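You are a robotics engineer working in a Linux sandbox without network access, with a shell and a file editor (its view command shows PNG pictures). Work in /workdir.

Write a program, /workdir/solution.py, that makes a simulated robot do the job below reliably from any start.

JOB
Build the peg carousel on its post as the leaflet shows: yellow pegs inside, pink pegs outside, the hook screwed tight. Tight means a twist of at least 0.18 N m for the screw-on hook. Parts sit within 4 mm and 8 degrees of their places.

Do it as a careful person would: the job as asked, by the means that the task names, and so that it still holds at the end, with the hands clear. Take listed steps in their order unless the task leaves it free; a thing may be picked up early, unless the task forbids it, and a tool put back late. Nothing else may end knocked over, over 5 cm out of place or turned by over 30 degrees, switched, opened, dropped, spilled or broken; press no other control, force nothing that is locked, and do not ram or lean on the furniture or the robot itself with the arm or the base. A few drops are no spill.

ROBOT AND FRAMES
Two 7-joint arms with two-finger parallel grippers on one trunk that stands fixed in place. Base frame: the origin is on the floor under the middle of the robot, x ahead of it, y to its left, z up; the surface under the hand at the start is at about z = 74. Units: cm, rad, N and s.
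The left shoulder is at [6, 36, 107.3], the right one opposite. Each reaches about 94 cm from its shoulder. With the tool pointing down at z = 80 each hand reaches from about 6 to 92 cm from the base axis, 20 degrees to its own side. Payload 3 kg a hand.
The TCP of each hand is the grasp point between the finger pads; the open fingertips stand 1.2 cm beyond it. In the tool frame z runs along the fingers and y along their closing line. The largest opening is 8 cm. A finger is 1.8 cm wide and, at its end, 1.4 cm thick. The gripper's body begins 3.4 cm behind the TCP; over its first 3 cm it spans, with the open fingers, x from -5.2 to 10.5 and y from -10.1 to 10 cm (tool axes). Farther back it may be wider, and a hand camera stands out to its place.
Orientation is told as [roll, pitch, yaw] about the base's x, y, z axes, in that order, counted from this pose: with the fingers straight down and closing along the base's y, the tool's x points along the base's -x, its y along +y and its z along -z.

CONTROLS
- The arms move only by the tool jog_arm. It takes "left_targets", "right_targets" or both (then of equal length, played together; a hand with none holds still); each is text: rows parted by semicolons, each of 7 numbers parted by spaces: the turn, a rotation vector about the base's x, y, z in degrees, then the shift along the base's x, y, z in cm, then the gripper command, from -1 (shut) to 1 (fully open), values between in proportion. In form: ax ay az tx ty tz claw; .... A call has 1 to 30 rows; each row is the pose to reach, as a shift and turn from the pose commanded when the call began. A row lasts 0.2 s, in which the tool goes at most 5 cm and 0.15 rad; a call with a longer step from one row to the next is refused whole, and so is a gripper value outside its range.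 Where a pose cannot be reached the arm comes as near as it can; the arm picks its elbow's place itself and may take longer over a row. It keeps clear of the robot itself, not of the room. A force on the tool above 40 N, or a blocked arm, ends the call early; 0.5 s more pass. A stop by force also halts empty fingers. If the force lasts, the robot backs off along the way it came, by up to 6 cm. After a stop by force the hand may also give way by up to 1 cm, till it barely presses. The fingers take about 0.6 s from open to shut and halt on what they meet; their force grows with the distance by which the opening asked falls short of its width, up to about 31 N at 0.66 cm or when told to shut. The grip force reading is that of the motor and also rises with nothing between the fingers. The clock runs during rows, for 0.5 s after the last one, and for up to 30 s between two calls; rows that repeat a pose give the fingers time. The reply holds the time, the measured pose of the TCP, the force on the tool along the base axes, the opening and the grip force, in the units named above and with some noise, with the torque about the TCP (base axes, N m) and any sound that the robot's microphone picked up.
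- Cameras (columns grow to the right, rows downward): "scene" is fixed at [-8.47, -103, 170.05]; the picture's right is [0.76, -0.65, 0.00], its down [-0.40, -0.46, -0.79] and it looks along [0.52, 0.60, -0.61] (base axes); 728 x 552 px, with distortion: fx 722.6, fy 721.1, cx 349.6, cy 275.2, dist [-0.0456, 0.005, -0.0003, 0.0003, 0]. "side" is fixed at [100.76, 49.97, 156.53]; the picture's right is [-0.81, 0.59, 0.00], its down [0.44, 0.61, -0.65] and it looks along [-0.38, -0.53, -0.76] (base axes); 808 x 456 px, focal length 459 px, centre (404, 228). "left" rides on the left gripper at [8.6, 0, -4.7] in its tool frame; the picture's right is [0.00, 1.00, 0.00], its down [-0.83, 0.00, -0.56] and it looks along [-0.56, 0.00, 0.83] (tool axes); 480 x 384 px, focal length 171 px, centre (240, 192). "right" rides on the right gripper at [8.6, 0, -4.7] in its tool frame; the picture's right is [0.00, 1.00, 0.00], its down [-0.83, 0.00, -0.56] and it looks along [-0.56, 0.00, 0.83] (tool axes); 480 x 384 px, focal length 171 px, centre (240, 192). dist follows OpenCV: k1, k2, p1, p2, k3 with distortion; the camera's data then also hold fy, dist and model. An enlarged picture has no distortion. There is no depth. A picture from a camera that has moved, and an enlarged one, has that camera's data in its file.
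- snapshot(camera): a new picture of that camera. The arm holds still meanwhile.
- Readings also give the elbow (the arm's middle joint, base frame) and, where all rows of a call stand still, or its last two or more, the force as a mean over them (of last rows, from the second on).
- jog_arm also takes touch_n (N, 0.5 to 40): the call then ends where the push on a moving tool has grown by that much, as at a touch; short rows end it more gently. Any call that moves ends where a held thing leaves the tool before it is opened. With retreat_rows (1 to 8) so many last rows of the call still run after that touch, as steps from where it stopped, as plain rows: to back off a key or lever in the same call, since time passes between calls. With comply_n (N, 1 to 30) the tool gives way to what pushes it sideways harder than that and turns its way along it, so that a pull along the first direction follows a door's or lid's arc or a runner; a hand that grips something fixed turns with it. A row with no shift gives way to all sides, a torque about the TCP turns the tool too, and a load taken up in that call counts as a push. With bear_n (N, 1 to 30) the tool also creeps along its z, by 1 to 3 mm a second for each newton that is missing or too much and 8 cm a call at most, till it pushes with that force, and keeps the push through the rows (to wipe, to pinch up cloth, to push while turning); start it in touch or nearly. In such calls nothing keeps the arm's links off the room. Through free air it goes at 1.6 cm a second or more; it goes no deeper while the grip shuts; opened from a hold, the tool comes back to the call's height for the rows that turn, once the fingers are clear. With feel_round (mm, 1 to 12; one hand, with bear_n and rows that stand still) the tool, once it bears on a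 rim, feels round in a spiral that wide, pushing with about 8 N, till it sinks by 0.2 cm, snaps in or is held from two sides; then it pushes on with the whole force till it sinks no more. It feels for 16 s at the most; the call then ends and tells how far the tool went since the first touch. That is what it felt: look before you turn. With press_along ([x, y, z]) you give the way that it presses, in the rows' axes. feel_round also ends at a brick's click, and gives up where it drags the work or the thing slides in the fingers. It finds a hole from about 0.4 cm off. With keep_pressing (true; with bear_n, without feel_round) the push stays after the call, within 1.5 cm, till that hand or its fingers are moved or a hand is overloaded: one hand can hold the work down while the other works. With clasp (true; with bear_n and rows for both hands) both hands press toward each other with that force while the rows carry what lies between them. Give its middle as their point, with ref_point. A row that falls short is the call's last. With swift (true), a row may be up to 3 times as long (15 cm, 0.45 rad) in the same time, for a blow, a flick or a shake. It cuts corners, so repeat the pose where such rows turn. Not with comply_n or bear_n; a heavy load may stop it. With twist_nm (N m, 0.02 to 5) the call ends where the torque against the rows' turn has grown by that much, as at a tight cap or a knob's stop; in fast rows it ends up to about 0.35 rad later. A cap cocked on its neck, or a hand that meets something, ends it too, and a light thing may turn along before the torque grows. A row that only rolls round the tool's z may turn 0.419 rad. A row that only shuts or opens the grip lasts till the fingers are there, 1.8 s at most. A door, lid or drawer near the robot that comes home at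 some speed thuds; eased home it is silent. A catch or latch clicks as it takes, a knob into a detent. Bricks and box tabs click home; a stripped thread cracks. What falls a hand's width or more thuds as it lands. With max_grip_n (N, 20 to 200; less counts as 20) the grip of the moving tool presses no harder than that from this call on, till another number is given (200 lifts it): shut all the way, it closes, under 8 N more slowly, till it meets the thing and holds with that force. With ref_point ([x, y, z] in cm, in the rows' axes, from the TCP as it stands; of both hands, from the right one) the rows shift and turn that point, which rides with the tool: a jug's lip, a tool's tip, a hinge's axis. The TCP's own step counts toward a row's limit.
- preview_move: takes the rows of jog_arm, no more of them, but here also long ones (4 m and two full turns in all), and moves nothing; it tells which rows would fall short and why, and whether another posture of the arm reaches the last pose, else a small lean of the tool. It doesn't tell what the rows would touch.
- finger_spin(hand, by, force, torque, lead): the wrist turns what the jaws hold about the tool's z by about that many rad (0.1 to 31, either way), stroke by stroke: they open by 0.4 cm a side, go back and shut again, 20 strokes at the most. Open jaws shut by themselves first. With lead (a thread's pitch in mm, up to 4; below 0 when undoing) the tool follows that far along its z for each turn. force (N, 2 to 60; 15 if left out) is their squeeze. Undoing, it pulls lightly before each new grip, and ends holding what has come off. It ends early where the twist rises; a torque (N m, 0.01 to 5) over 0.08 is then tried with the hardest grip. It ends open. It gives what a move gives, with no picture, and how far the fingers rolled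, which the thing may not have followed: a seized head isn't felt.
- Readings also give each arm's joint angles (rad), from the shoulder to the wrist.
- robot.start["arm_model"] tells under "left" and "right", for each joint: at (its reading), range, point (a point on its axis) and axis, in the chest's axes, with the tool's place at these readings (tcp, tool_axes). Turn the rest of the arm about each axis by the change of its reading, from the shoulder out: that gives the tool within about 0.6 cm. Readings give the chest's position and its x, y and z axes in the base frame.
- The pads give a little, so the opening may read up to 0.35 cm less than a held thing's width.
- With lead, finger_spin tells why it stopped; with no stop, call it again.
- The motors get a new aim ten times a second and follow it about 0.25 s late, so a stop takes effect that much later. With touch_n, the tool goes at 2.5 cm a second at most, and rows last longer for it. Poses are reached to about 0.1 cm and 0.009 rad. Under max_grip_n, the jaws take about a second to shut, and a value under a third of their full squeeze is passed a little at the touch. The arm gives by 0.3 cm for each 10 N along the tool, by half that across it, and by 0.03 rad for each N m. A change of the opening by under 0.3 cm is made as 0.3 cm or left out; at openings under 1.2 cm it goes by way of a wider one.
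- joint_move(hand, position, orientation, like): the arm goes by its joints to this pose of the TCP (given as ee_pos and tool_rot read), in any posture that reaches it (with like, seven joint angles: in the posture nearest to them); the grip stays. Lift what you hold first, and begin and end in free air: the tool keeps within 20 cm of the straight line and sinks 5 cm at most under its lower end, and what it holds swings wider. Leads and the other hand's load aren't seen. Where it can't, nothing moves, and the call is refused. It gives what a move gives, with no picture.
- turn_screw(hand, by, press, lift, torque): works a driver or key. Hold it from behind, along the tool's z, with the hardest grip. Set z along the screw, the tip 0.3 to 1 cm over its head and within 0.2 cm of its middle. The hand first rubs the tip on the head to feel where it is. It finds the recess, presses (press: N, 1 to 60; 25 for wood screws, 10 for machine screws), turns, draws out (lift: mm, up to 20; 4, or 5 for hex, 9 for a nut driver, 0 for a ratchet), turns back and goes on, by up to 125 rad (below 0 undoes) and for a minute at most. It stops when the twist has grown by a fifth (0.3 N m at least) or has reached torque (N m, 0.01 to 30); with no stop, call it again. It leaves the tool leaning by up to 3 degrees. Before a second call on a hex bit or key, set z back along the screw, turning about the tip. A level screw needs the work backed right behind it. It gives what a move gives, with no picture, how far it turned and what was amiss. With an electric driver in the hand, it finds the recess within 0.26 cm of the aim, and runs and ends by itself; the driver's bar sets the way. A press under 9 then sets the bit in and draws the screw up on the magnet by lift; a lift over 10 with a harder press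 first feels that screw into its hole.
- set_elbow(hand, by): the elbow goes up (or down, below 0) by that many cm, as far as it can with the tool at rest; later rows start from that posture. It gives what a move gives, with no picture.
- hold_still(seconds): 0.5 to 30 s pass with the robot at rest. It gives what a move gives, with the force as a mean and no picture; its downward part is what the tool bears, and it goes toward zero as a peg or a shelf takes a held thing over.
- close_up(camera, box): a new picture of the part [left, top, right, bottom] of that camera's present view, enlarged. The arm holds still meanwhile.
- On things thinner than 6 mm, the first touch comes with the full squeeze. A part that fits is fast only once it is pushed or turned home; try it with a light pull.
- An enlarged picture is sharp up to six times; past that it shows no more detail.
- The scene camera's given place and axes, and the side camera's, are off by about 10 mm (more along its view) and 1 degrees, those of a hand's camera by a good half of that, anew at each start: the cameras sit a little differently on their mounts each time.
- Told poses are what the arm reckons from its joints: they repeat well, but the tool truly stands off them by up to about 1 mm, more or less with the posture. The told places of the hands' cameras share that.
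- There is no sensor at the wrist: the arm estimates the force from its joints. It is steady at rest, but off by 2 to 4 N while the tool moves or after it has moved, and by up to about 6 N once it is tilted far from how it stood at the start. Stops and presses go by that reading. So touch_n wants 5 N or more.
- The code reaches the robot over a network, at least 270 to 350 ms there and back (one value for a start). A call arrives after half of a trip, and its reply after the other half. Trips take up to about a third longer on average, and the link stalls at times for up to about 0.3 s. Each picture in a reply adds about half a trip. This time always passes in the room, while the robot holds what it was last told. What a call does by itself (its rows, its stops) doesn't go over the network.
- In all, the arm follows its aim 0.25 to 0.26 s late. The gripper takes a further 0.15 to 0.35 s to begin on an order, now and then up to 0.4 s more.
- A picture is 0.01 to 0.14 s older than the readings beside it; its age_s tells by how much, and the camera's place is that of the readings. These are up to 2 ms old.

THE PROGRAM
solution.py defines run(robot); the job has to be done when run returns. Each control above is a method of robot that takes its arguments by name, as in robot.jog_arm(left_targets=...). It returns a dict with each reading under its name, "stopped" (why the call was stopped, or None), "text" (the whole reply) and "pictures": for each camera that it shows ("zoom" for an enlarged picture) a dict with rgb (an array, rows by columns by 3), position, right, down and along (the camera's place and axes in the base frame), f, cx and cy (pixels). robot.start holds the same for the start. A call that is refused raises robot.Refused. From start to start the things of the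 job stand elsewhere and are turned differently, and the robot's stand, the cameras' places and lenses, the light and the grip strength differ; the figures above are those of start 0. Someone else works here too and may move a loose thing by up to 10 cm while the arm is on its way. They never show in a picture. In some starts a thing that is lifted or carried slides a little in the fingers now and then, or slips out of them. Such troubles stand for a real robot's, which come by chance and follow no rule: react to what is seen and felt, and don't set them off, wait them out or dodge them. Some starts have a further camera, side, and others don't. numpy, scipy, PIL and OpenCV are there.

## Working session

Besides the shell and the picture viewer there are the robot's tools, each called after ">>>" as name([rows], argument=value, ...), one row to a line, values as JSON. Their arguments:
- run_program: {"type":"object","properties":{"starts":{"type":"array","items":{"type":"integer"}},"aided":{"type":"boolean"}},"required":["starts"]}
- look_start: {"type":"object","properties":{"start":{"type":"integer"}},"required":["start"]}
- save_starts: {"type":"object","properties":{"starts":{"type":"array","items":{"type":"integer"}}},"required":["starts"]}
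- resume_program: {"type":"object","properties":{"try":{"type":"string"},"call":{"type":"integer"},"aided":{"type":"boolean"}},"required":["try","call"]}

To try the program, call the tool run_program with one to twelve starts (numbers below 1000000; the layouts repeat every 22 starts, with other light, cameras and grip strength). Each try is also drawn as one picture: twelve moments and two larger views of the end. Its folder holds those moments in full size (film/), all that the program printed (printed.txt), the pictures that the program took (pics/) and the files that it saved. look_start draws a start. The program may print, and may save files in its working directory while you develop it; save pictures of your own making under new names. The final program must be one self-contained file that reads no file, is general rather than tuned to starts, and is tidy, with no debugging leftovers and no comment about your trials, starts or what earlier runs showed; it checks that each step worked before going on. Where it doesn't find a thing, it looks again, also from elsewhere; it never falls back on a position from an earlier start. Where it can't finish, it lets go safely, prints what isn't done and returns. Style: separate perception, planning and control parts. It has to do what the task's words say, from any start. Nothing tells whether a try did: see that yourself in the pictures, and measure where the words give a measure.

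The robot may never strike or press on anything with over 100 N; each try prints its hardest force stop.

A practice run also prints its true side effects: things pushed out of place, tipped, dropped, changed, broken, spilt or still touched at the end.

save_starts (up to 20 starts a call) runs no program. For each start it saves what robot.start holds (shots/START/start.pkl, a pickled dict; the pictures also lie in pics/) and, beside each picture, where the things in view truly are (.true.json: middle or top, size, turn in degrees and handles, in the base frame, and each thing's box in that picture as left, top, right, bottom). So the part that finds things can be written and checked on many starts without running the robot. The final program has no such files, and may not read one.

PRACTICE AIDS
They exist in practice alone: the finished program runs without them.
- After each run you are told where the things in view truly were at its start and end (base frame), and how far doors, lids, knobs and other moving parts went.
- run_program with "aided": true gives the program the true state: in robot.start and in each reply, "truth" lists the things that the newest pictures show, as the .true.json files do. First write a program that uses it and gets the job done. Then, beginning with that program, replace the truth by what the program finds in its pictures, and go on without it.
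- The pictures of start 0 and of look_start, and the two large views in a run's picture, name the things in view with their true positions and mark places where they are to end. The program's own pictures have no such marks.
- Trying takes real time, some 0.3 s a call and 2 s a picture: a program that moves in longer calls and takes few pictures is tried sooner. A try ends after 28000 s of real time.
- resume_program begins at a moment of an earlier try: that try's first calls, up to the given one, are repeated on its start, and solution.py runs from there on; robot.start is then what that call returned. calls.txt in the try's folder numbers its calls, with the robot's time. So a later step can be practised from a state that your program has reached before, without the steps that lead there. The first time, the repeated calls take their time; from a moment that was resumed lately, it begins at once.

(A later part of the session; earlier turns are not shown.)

```bash
cd /workdir; ls; wc -l src/*.py
```

```text
__pycache__
backup
data
dev
pics
runs
shots
solution.py
src
start0
   289 src/a_geometry.py
   116 src/b_shapes.py
   377 src/c_fit.py
   537 src/d_find.py
   176 src/e_kinematics.py
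   185 src/f_room.py
   883 src/g_plan.py
   139 src/h_control.py
   542 src/i_skills.py
   180 src/j_job.py
  3424 total
```

```bash
cd /workdir; cat src/c_fit.py
```

```text
# ======================================================================================================================
# Perception, part 1: pictures, and the fitting of known shapes to their edges
# ======================================================================================================================

VIVID = ("blue", "pink", "yellow")


def ramp(values, low, high):
    return np.clip((values - low) / (high - low), 0, 1)


def sample(image, pixels):
    """The image at these (column, row) places; the first pixel spans 0 to 1."""
    flat = (pixels.reshape(-1, 2) - 0.5).astype(np.float32)
    count = len(flat)
    flat = np.vstack([flat, np.zeros((-count % 256 + 256, 2), np.float32)]).reshape(-1, 256, 2)
    values = cv2.remap(image, flat, None, cv2.INTER_LINEAR, borderMode=cv2.BORDER_REPLICATE)
    return values.reshape(-1, *image.shape[2:])[:count].reshape(pixels.shape[:-1] + image.shape[2:])


@dataclass
class Camera:
    """What has been learnt about a camera: how it truly sits on its mount, and its colour for the grey table."""
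    correction: np.ndarray = field(default_factory=lambda: np.eye(4))
    grey: np.ndarray = field(default_factory=lambda: np.full(3, 55.0))


class View:
    """One picture with its camera's place, and the robot's own parts that may hide things in it."""

    def __init__(self, picture, camera, blockers=()):
        axes = Rotation.from_matrix(np.column_stack([picture["right"], picture["down"], picture["along"]]))
        self.told = pose(picture["position"], axes.as_matrix())
        self.camera, self.blockers = camera, list(blockers)
        self.rgb = picture["rgb"]
        self.f, self.centre = float(picture["f"]), np.array([picture["cx"], picture["cy"]], float)
        self.size = np.array(self.rgb.shape[1::-1])
        self._cache = {}

    @property
    def at(self):
        return self.told @ self.camera.correction

    @property
    def eye(self):
        return self.at[:3, 3]

    def project(self, points):
        local = apply(inverse(self.at), points)
        depth = local[..., 2]
        return local[..., :2] / np.maximum(depth, 0.5)[..., None] * self.f + self.centre, depth

    def frames(self, points, margin=2):
        pixels, depth = self.project(points)
        return (depth > 1) & ((pixels > margin) & (pixels < self.size - margin)).all(-1)

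    def blocked(self, points, things=(), grow=0.1):
        """Whether the robot or one of these things lies between the camera and each point."""
        out, eye, things = np.zeros(len(points), bool), self.eye, (*self.blockers, *things)
        if len(points) and things:
            middles = np.array([thing.middle for thing in things]) - eye
            off_line = (middles ** 2).sum(1) - np.maximum(unit(points - eye) @ middles.T, 0).max(0) ** 2
            radii = np.array([thing.shape.radius + 0.3 for thing in things])
            for thing in itertools.compress(things, off_line < radii ** 2):
                back = inverse(thing.at)
                out |= thing.shape.hides(apply(back, eye), apply(back, points), -grow, 0.99)
        return out

    def look_up(self, image, poses, points, layers=0):
        """The image's value at each point for each pose; the image has a border that stands for all beyond it."""
        local = (inverse(self.at) @ poses)[:, :3].astype(np.float32)
        x, y, z = (local[:, i, :3] @ points.T.astype(np.float32) + local[:, i, 3:] for i in range(3))
        scale = np.float32(self.f) / np.maximum(z, 0.5)
        columns = (x * scale + np.float32(self.centre[0] + 1)).clip(0, self.size[0] + 1).astype(np.int32)
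        rows = (y * scale + np.float32(self.centre[1] + 1)).clip(0, self.size[1] + 1).astype(np.int32)
        return image.reshape(-1, *image.shape[-2:])[layers, rows, columns]

    def sharpness(self, height):
        """For each pixel, a weight that grows with the detail in which it shows a level plane."""
        columns, rows = ((np.arange(count) + 0.5 - middle) / self.f for count, middle in zip(self.size, self.centre))
        sink = -(self.at[2, 0] * columns + self.at[2, 1] * rows[:, None] + self.at[2, 2])
        per_cm = self.f * np.maximum(sink, 0) / (self.eye[2] - height) / np.sqrt(1 + columns ** 2 + rows[:, None] ** 2)
        return (np.minimum(per_cm, 12) ** 2 / 25).astype(np.float32)

    def cover(self, things, grow=0):
        """The pixels that these things take up, widened by some pixels."""
        mask = np.zeros(self.rgb.shape[:2], np.uint8)
        for thing in things:
            for solid in thing.shape.solids:
                pixels, depth = self.project(apply(thing.at, solid.rings.reshape(-1, 3)))
                if (depth > 0.5).sum() > 2:
                    hull = cv2.convexHull((pixels[depth > 0] - 0.5).clip(-4000, 4000).astype(np.float32))
                    cv2.fillConvexPoly(mask, np.round(hull * 4).astype(np.int32), 1, shift=2)
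        return cv2.dilate(mask, np.ones((2 * grow + 1,) * 2, np.uint8)) > 0

    def edge_maps(self, slack):
        """For each of eight directions, from 0 to 1, whether an edge runs across it within `slack` pixels."""
        if ("edges", slack) not in self._cache:
            image = self.blurred(1.4 if slack > 2 else 0.7)
            level = np.linalg.norm(image, axis=2) + 40
            across, down = (cv2.Sobel(image, cv2.CV_32F, k, 1 - k, scale=0.25) for k in (1, 0))
            xx, xy, yy = ((a * b).sum(2) for a, b in ((across, across), (across, down), (down, down)))
            strength = ramp(np.sqrt(np.sqrt(xx + yy) / level), 0.12, 0.3)
            disc = cv2.getStructuringElement(cv2.MORPH_ELLIPSE, (2 * slack + 1,) * 2)
            maps = []
            for c, s in polygon(16)[:8].astype(np.float32):
                aligned = ramp((c * c * xx + 2 * c * s * xy + s * s * yy) / (xx + yy + 1e-6), 0.7, 0.92)
                maps.append(np.pad(cv2.dilate(cv2.blur(strength * aligned, (3, 3)), disc), 1, constant_values=0.3))
            self._cache["edges", slack] = np.array(maps, np.float32)
        return self._cache["edges", slack]

    def forget_workings(self):
        self._cache.clear()

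    def blurred(self, sigma):
        if sigma not in self._cache:
            self._cache[sigma] = cv2.GaussianBlur(self.rgb.astype(np.float32), (0, 0), sigma)
        return self._cache[sigma]

    def colour(self, name):
        """For each pixel, from 0 to 1, how well it shows the named colour."""
        if name not in self._cache:
            rgb = self.blurred(0.7) / self.camera.grey.astype(np.float32)
            total = rgb.sum(2) + 0.08
            red, green, blue = (rgb[..., i] / total for i in range(3))
            tint, brightness = np.maximum(np.abs(red - blue), np.abs(red - green)), total / 3
            self._cache[name] = {
                "blue": lambda: ramp(blue - red, 0.08, 0.2),
                "pink": lambda: ramp(red - green, 0.06, 0.15) * ramp(blue - green, -0.05, 0.0),
                "yellow": lambda: ramp(green - blue, 0.16, 0.25),
                "wood": lambda: (ramp(red - blue, 0.09, 0.15)
                                 * ramp(green - blue, 0.2, 0.16) * ramp(green - blue, 0.02, 0.06)),
                "white": lambda: (ramp(tint, 0.13, 0.08)
                                  * ramp(brightness / self.table_shade(brightness, tint), 1.3, 1.75)),
                "grey": lambda: ramp(tint, 0.11, 0.07) * ramp(brightness, 1.9, 1.6) * ramp(brightness, 0.2, 0.3),
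            }[name]().astype(np.float32)
        return self._cache[name]

    @staticmethod
    def table_shade(brightness, tint):
        """How bright the table is in this picture, which may lie in the robot's shadow."""
        neutral = brightness[(tint < 0.08) & (brightness > 0.25) & (brightness < 1.6)]
        return np.percentile(neutral, 50) if neutral.size > 500 else 1.0


@dataclass(eq=False)
class Thing:
    kind: str
    shape: Shape
    at: np.ndarray
    colour: str = None
    views: list = field(default_factory=list)
    state: str = "loose"
    sure: bool = False
    lay_at: list = field(default_factory=list)

    @property
    def middle(self):
        return apply(self.at, self.shape.middle)

    def moved(self, at):
        return Thing(self.kind, self.shape, at, self.colour)

    def skin(self):
        return apply(self.at, self.shape.skin)

    def distance(self, points):
        return self.shape.distance(apply(inverse(self.at), points))


@dataclass
class Edges:
    """Edge points of a thing, and how far (cm, along `across`) the picture shows each edge from there."""
    points: np.ndarray
    across: np.ndarray
    offset: np.ndarray
    weight: np.ndarray
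    length: np.ndarray
    pixel: np.ndarray


def edges_in_view(thing, view, others):
    """The thing's edge points that the picture should show: their indices, places, ways outward and contour flags."""
    index, across, contour = thing.shape.visible_edges(apply(inverse(thing.at), view.eye))
    points, across = apply(thing.at, thing.shape.points[index]), across @ thing.at[:3, :3].T
    keep = view.frames(points, 4)
    keep[keep] = ~view.blocked(points[keep], others)
    return index[keep], points[keep], across[keep], contour[keep]


def measure_edges(thing, view, reach, others=()):
    """Looks for each visible edge of the thing in the picture, up to `reach` cm to either side."""
    shape = thing.shape
    index, points, across, contour = edges_in_view(thing, view, others)
    if len(index) < 5:
        return None
    tangents = shape.tangents[index] @ thing.at[:3, :3].T
    pixels = view.project(points)[0]
    along = (view.project(points + 0.01 * tangents)[0] - pixels) / 0.01
    outward = (view.project(points + 0.01 * across)[0] - pixels) / 0.01
    normal = unit(along)[:, ::-1] * (1, -1)
    scale = (normal * outward).sum(1)
    normal, scale = normal * np.sign(scale)[:, None], np.abs(scale) + 1e-6
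    span = np.maximum(reach * scale, 2.5)
    steps = np.linspace(-1, 1, 25) * span[:, None]
    stride = span / 12
    sigma = 0.7 * 2 ** int(np.clip(np.round(np.log2(np.median(stride) / 0.7)), 0, 3))
    line = pixels[:, None] + steps[..., None] * normal[:, None]
    aside = (along * shape.length[index, None] / 3)[:, None]
    half = (np.maximum(stride, 1.0)[:, None] * normal)[:, None]
    image = view.blurred(sigma)
    outer = sum(sample(image, line + half + k * aside) for k in (-1, 0, 1)) / 3
    inner = sum(sample(image, line - half + k * aside) for k in (-1, 0, 1)) / 3
    change = np.linalg.norm(outer - inner, axis=2)
    strength = change / (np.linalg.norm(outer + inner, axis=2) / 2 + 40)
    merit = np.sqrt(strength)
    if thing.colour in VIVID:
        mask = view.colour(thing.colour)
        within, without = sample(mask, line - 1.7 * half), sample(mask, line + 1.7 * half)
        merit = merit * np.where(contour[:, None], 0.25 + 1.2 * np.maximum(within - without, 0),
                                 0.3 + 0.7 * np.maximum(within, without))
    peak = np.zeros(change.shape, bool)
    peak[:, 1:-1] = (change[:, 1:-1] >= change[:, :-2]) & (change[:, 1:-1] > change[:, 2:])
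    best = np.argmax(peak * merit * np.exp(-1.2 * np.linspace(-1, 1, 25) ** 2), axis=1).clip(1, 23)
    rows = np.arange(len(best))
    before, top, after = (change[rows, best + k] for k in (-1, 0, 1))
    fine = np.clip(0.5 * (before - after) / np.minimum(before - 2 * top + after, -1e-6), -0.5, 0.5)
    weight = peak[rows, best] * ramp(merit[rows, best], 0.13, 0.36)
    seen_length = shape.length[index] * np.linalg.norm(along, axis=1) / scale
    return Edges(points, across, (steps[rows, best] + fine * stride) / scale, weight, seen_length.clip(0, 1), 1 / scale)


def twisted(at, step, about):
    """The pose after a small shift and a small turn round a point."""
    return pose(about + step[:3]) @ turn(step[3:]) @ pose(-about) @ at


def leeway(shifts, turns, axes=np.eye(3)):
    """How far a fit may move a thing along and about some axes, as a covariance."""
    both = np.kron(np.eye(2), axes)
    return both @ np.diag(np.square([*shifts, *turns])) @ both.T


STANDING = leeway((1, 1, 0.01), (0.001, 0.001, 0.3))
LYING = leeway((1, 1, 0.05), (0.015, 0.015, 0.3))
PROPPED = leeway((1, 1, 0.1), (0.04, 0.04, 0.3))
LEANING = leeway((1, 1, 1), (0.3, 0.3, 0.3))
CARRYING = leeway((0.3, 0.3, 0.03), (0.004, 0.004, 0.06))
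SETTLING = leeway((0.3, 0.3, 0.3), (0.05, 0.05, 0.1))
SCREWING = leeway((0.15, 0.15, 0.2), (0.02, 0.02, 0.1))
MOUNT_LEEWAY = leeway((0.5, 0.5, 0.6), (0.012, 0.012, 0.012))


def edge_weights(edges, reach):
    noise = 0.012 + 0.4 * edges.pixel
    band = np.maximum(0.6 * reach, 2.5 * noise)
    return edges.weight * edges.length / noise ** 2 / (1 + (2 * edges.offset / band) ** 2) ** 2


def fit(things, views, leeways, reaches, others=(), cameras=()):
    """Moves the things till their edges lie on those in the views (or in their own); `cameras` are fitted too."""
    count = len(things)
    first = [thing.at.copy() for thing in things]
    rolling = [np.r_[0, 0, 0, thing.at[:3, 2]] * thing.shape.rolls for thing in things]
    spreads = [room + np.outer(roll, roll) for room, roll in zip(leeways, rolling)]
    belief = np.linalg.inv(block_diag(*spreads, *[MOUNT_LEEWAY] * len(cameras)))
    slot = {id(camera): count + k for k, camera in enumerate(cameras)}
    for reach in np.repeat(reaches, 2):
        drift = [np.r_[thing.middle - apply(at, thing.shape.middle), rotvec(thing.at[:3, :3] @ at[:3, :3].T)]
                 for thing, at in zip(things, first)]
        drift += [np.r_[camera.correction[:3, 3], rotvec(camera.correction[:3, :3])] for camera in cameras]
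        normal, pull = belief.copy(), -belief @ np.concatenate(drift)
        for k, thing, view in ((k, thing, view) for k, thing in enumerate(things) for view in views or thing.views):
            edges = measure_edges(thing, view, reach, [other for other in (*things, *others) if other is not thing])
            if edges is None:
                continue
            slope = np.zeros((len(edges.points), len(pull)))
            slope[:, 6 * k:6 * k + 6] = np.hstack([edges.across, np.cross(edges.points - thing.middle, edges.across)])
            if id(view.camera) in slot:
                axes, at = view.at[:3, :3], 6 * slot[id(view.camera)]
                levers = np.cross(edges.points - view.eye, edges.across)
                slope[:, at:at + 6] = -np.hstack([edges.across @ axes, levers @ axes])
            weights = edge_weights(edges, reach)
            normal += slope.T @ (slope * weights[:, None])
            pull += slope.T @ (weights * edges.offset)
        steps = np.linalg.solve(normal, pull).reshape(-1, 6)
        for thing, step in zip(things, steps):
            thing.at = twisted(thing.at, step, thing.middle)
        for camera, step in zip(cameras, steps[count:]):
            camera.correction = camera.correction @ pose(step[:3], rot(step[3:]))


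def edge_agreement(thing, views, others=(), within=0.06):
    """The share of the thing's visible edges that the pictures show where they should be."""
    found = total = 0.0
    for view in views:
        edges = measure_edges(thing, view, 0.15, others)
        if edges is not None:
            in_place = np.abs(edges.offset) < within + edges.pixel
            found += (edges.length * np.minimum(2 * edges.weight, 1) * in_place).sum()
            total += edges.length.sum()
    return found / total if total > 3 else 0.0


def edge_scores(thing, view, poses, slack, others):
    """For many poses near the thing's own, roughly how many of its edges the picture shows within `slack` cm."""
    index, points, _, _ = edges_in_view(thing, view, others)
    if len(index) < 5:
        return np.zeros(len(poses))
    some = np.argsort(thing.shape.length[index].cumsum() % 1)[:160]
    index, points = index[some], points[some]
    along = view.project(points + 0.01 * thing.shape.tangents[index] @ thing.at[:3, :3].T)[0] - view.project(points)[0]
    layers = np.round(np.arctan2(along[:, 0], -along[:, 1]) * 8 / np.pi).astype(int) % 8
    maps = view.edge_maps(int(np.clip(round(slack * view.f / np.linalg.norm(thing.middle - view.eye)), 0, 8)))
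    weights = thing.shape.length[index] / thing.shape.length[index].sum()
    return view.look_up(maps, poses, thing.shape.points[index], layers) @ weights


def poses_round(at, pivot, shift, angle, step, lever):
    """A grid of poses: shifted in the plane of the pivot's x and y, and turned about its z."""
    shifts = step * np.arange(-round(shift / step), round(shift / step) + 1)
    angles = step / lever * np.arange(-round(angle * lever / step), round(angle * lever / step) + 1)
    moves = np.array([turn(Z * a) for a in angles]).repeat(len(shifts) ** 2, axis=0)
    moves[:, :2, 3] = np.tile(list(itertools.product(shifts, shifts)), (len(angles), 1))
    return pivot @ moves @ (inverse(pivot) @ at)


def distinct(poses, scores, shape, apart, count):
    """Indices of the best poses that differ from each other by more than `apart` cm."""
    order = np.argsort(-scores)[:2000]
    marks = np.einsum("nij,mj->nmi", poses[order, :3, :3], shape.core[:4]) + poses[order, None, :3, 3]
    chosen = []
    while len(order) and len(chosen) < count:
        chosen.append(order[0])
        other = np.linalg.norm(marks - marks[0], axis=2).max(1) > apart
        order, marks = order[other], marks[other]
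    return chosen


def locate(thing, views, shift, angle, room, others=(), pivot=None, rolls=()):
    """Searches round the thing's pose (level, or in a pivot's plane), fits it, and tells how well its edges agree."""
    pivot = pose(thing.middle) if pivot is None else pivot
    step = max(0.14, shift / 9)
    poses = poses_round(thing.at, pivot, shift, angle, step, 0.7 * thing.shape.radius)
    scores = np.mean([edge_scores(thing, view, poses, 0.6 * step, others) for view in views], axis=0)
    if thing.colour in VIVID:
        masks = [(view, np.pad(view.colour(thing.colour), 1, mode="edge")) for view in views]
        scores += np.mean([view.look_up(mask, poses, thing.shape.core).mean(1) for view, mask in masks], axis=0)
    starts = [thing.at, *poses[distinct(poses, scores, thing.shape, 2.5 * step, 3)]]
    tries = [thing.moved(at) for at in (*starts, *(starts[1] @ turn(Z * roll) for roll in rolls))]
    for trial in tries:
        fit([trial], views, [room], (1.8 * step, 0.15, 0.1), others)
    agreements = np.array([edge_agreement(trial, views, others) for trial in tries])
    best = np.argmax(agreements - 0.02 * np.array([gap(trial.at, thing.at)[0] for trial in tries]))
    thing.at = tries[best].at
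    return agreements[best]


def reconcile(sightings, cameras):
    """Moves standing things and the cameras on their mounts till they agree with (thing, view, pose seen there)."""
    things = list(dict.fromkeys(thing for thing, _, _ in sightings))
    first = [thing.at for thing in things]
    pixels = [view.project(apply(at, thing.shape.core[:6]))[0] for thing, view, at in sightings]
    scales = np.repeat([170 / view.f for _, view, _ in sightings], 12)

    def misses(values):
        mounts, moves = values[:6 * len(cameras)].reshape(-1, 6), values[6 * len(cameras):].reshape(-1, 3)
        for camera, mount in zip(cameras, mounts * np.sqrt(MOUNT_LEEWAY.diagonal())):
            camera.correction = pose(mount[:3], rot(mount[3:]))
        for thing, at, (x, y, angle) in zip(things, first, moves):
            thing.at = pose((x, y, 0)) @ at @ turn(0.1 * angle * at[2, :3])
        seen = [view.project(apply(thing.at, thing.shape.core[:6]))[0] for thing, view, _ in sightings]
        return np.r_[np.ravel(np.subtract(seen, pixels)) * scales, mounts.ravel() / 2]

    misses(least_squares(misses, np.zeros(6 * len(cameras) + 3 * len(things)), loss="soft_l1", max_nfev=15).x)
```

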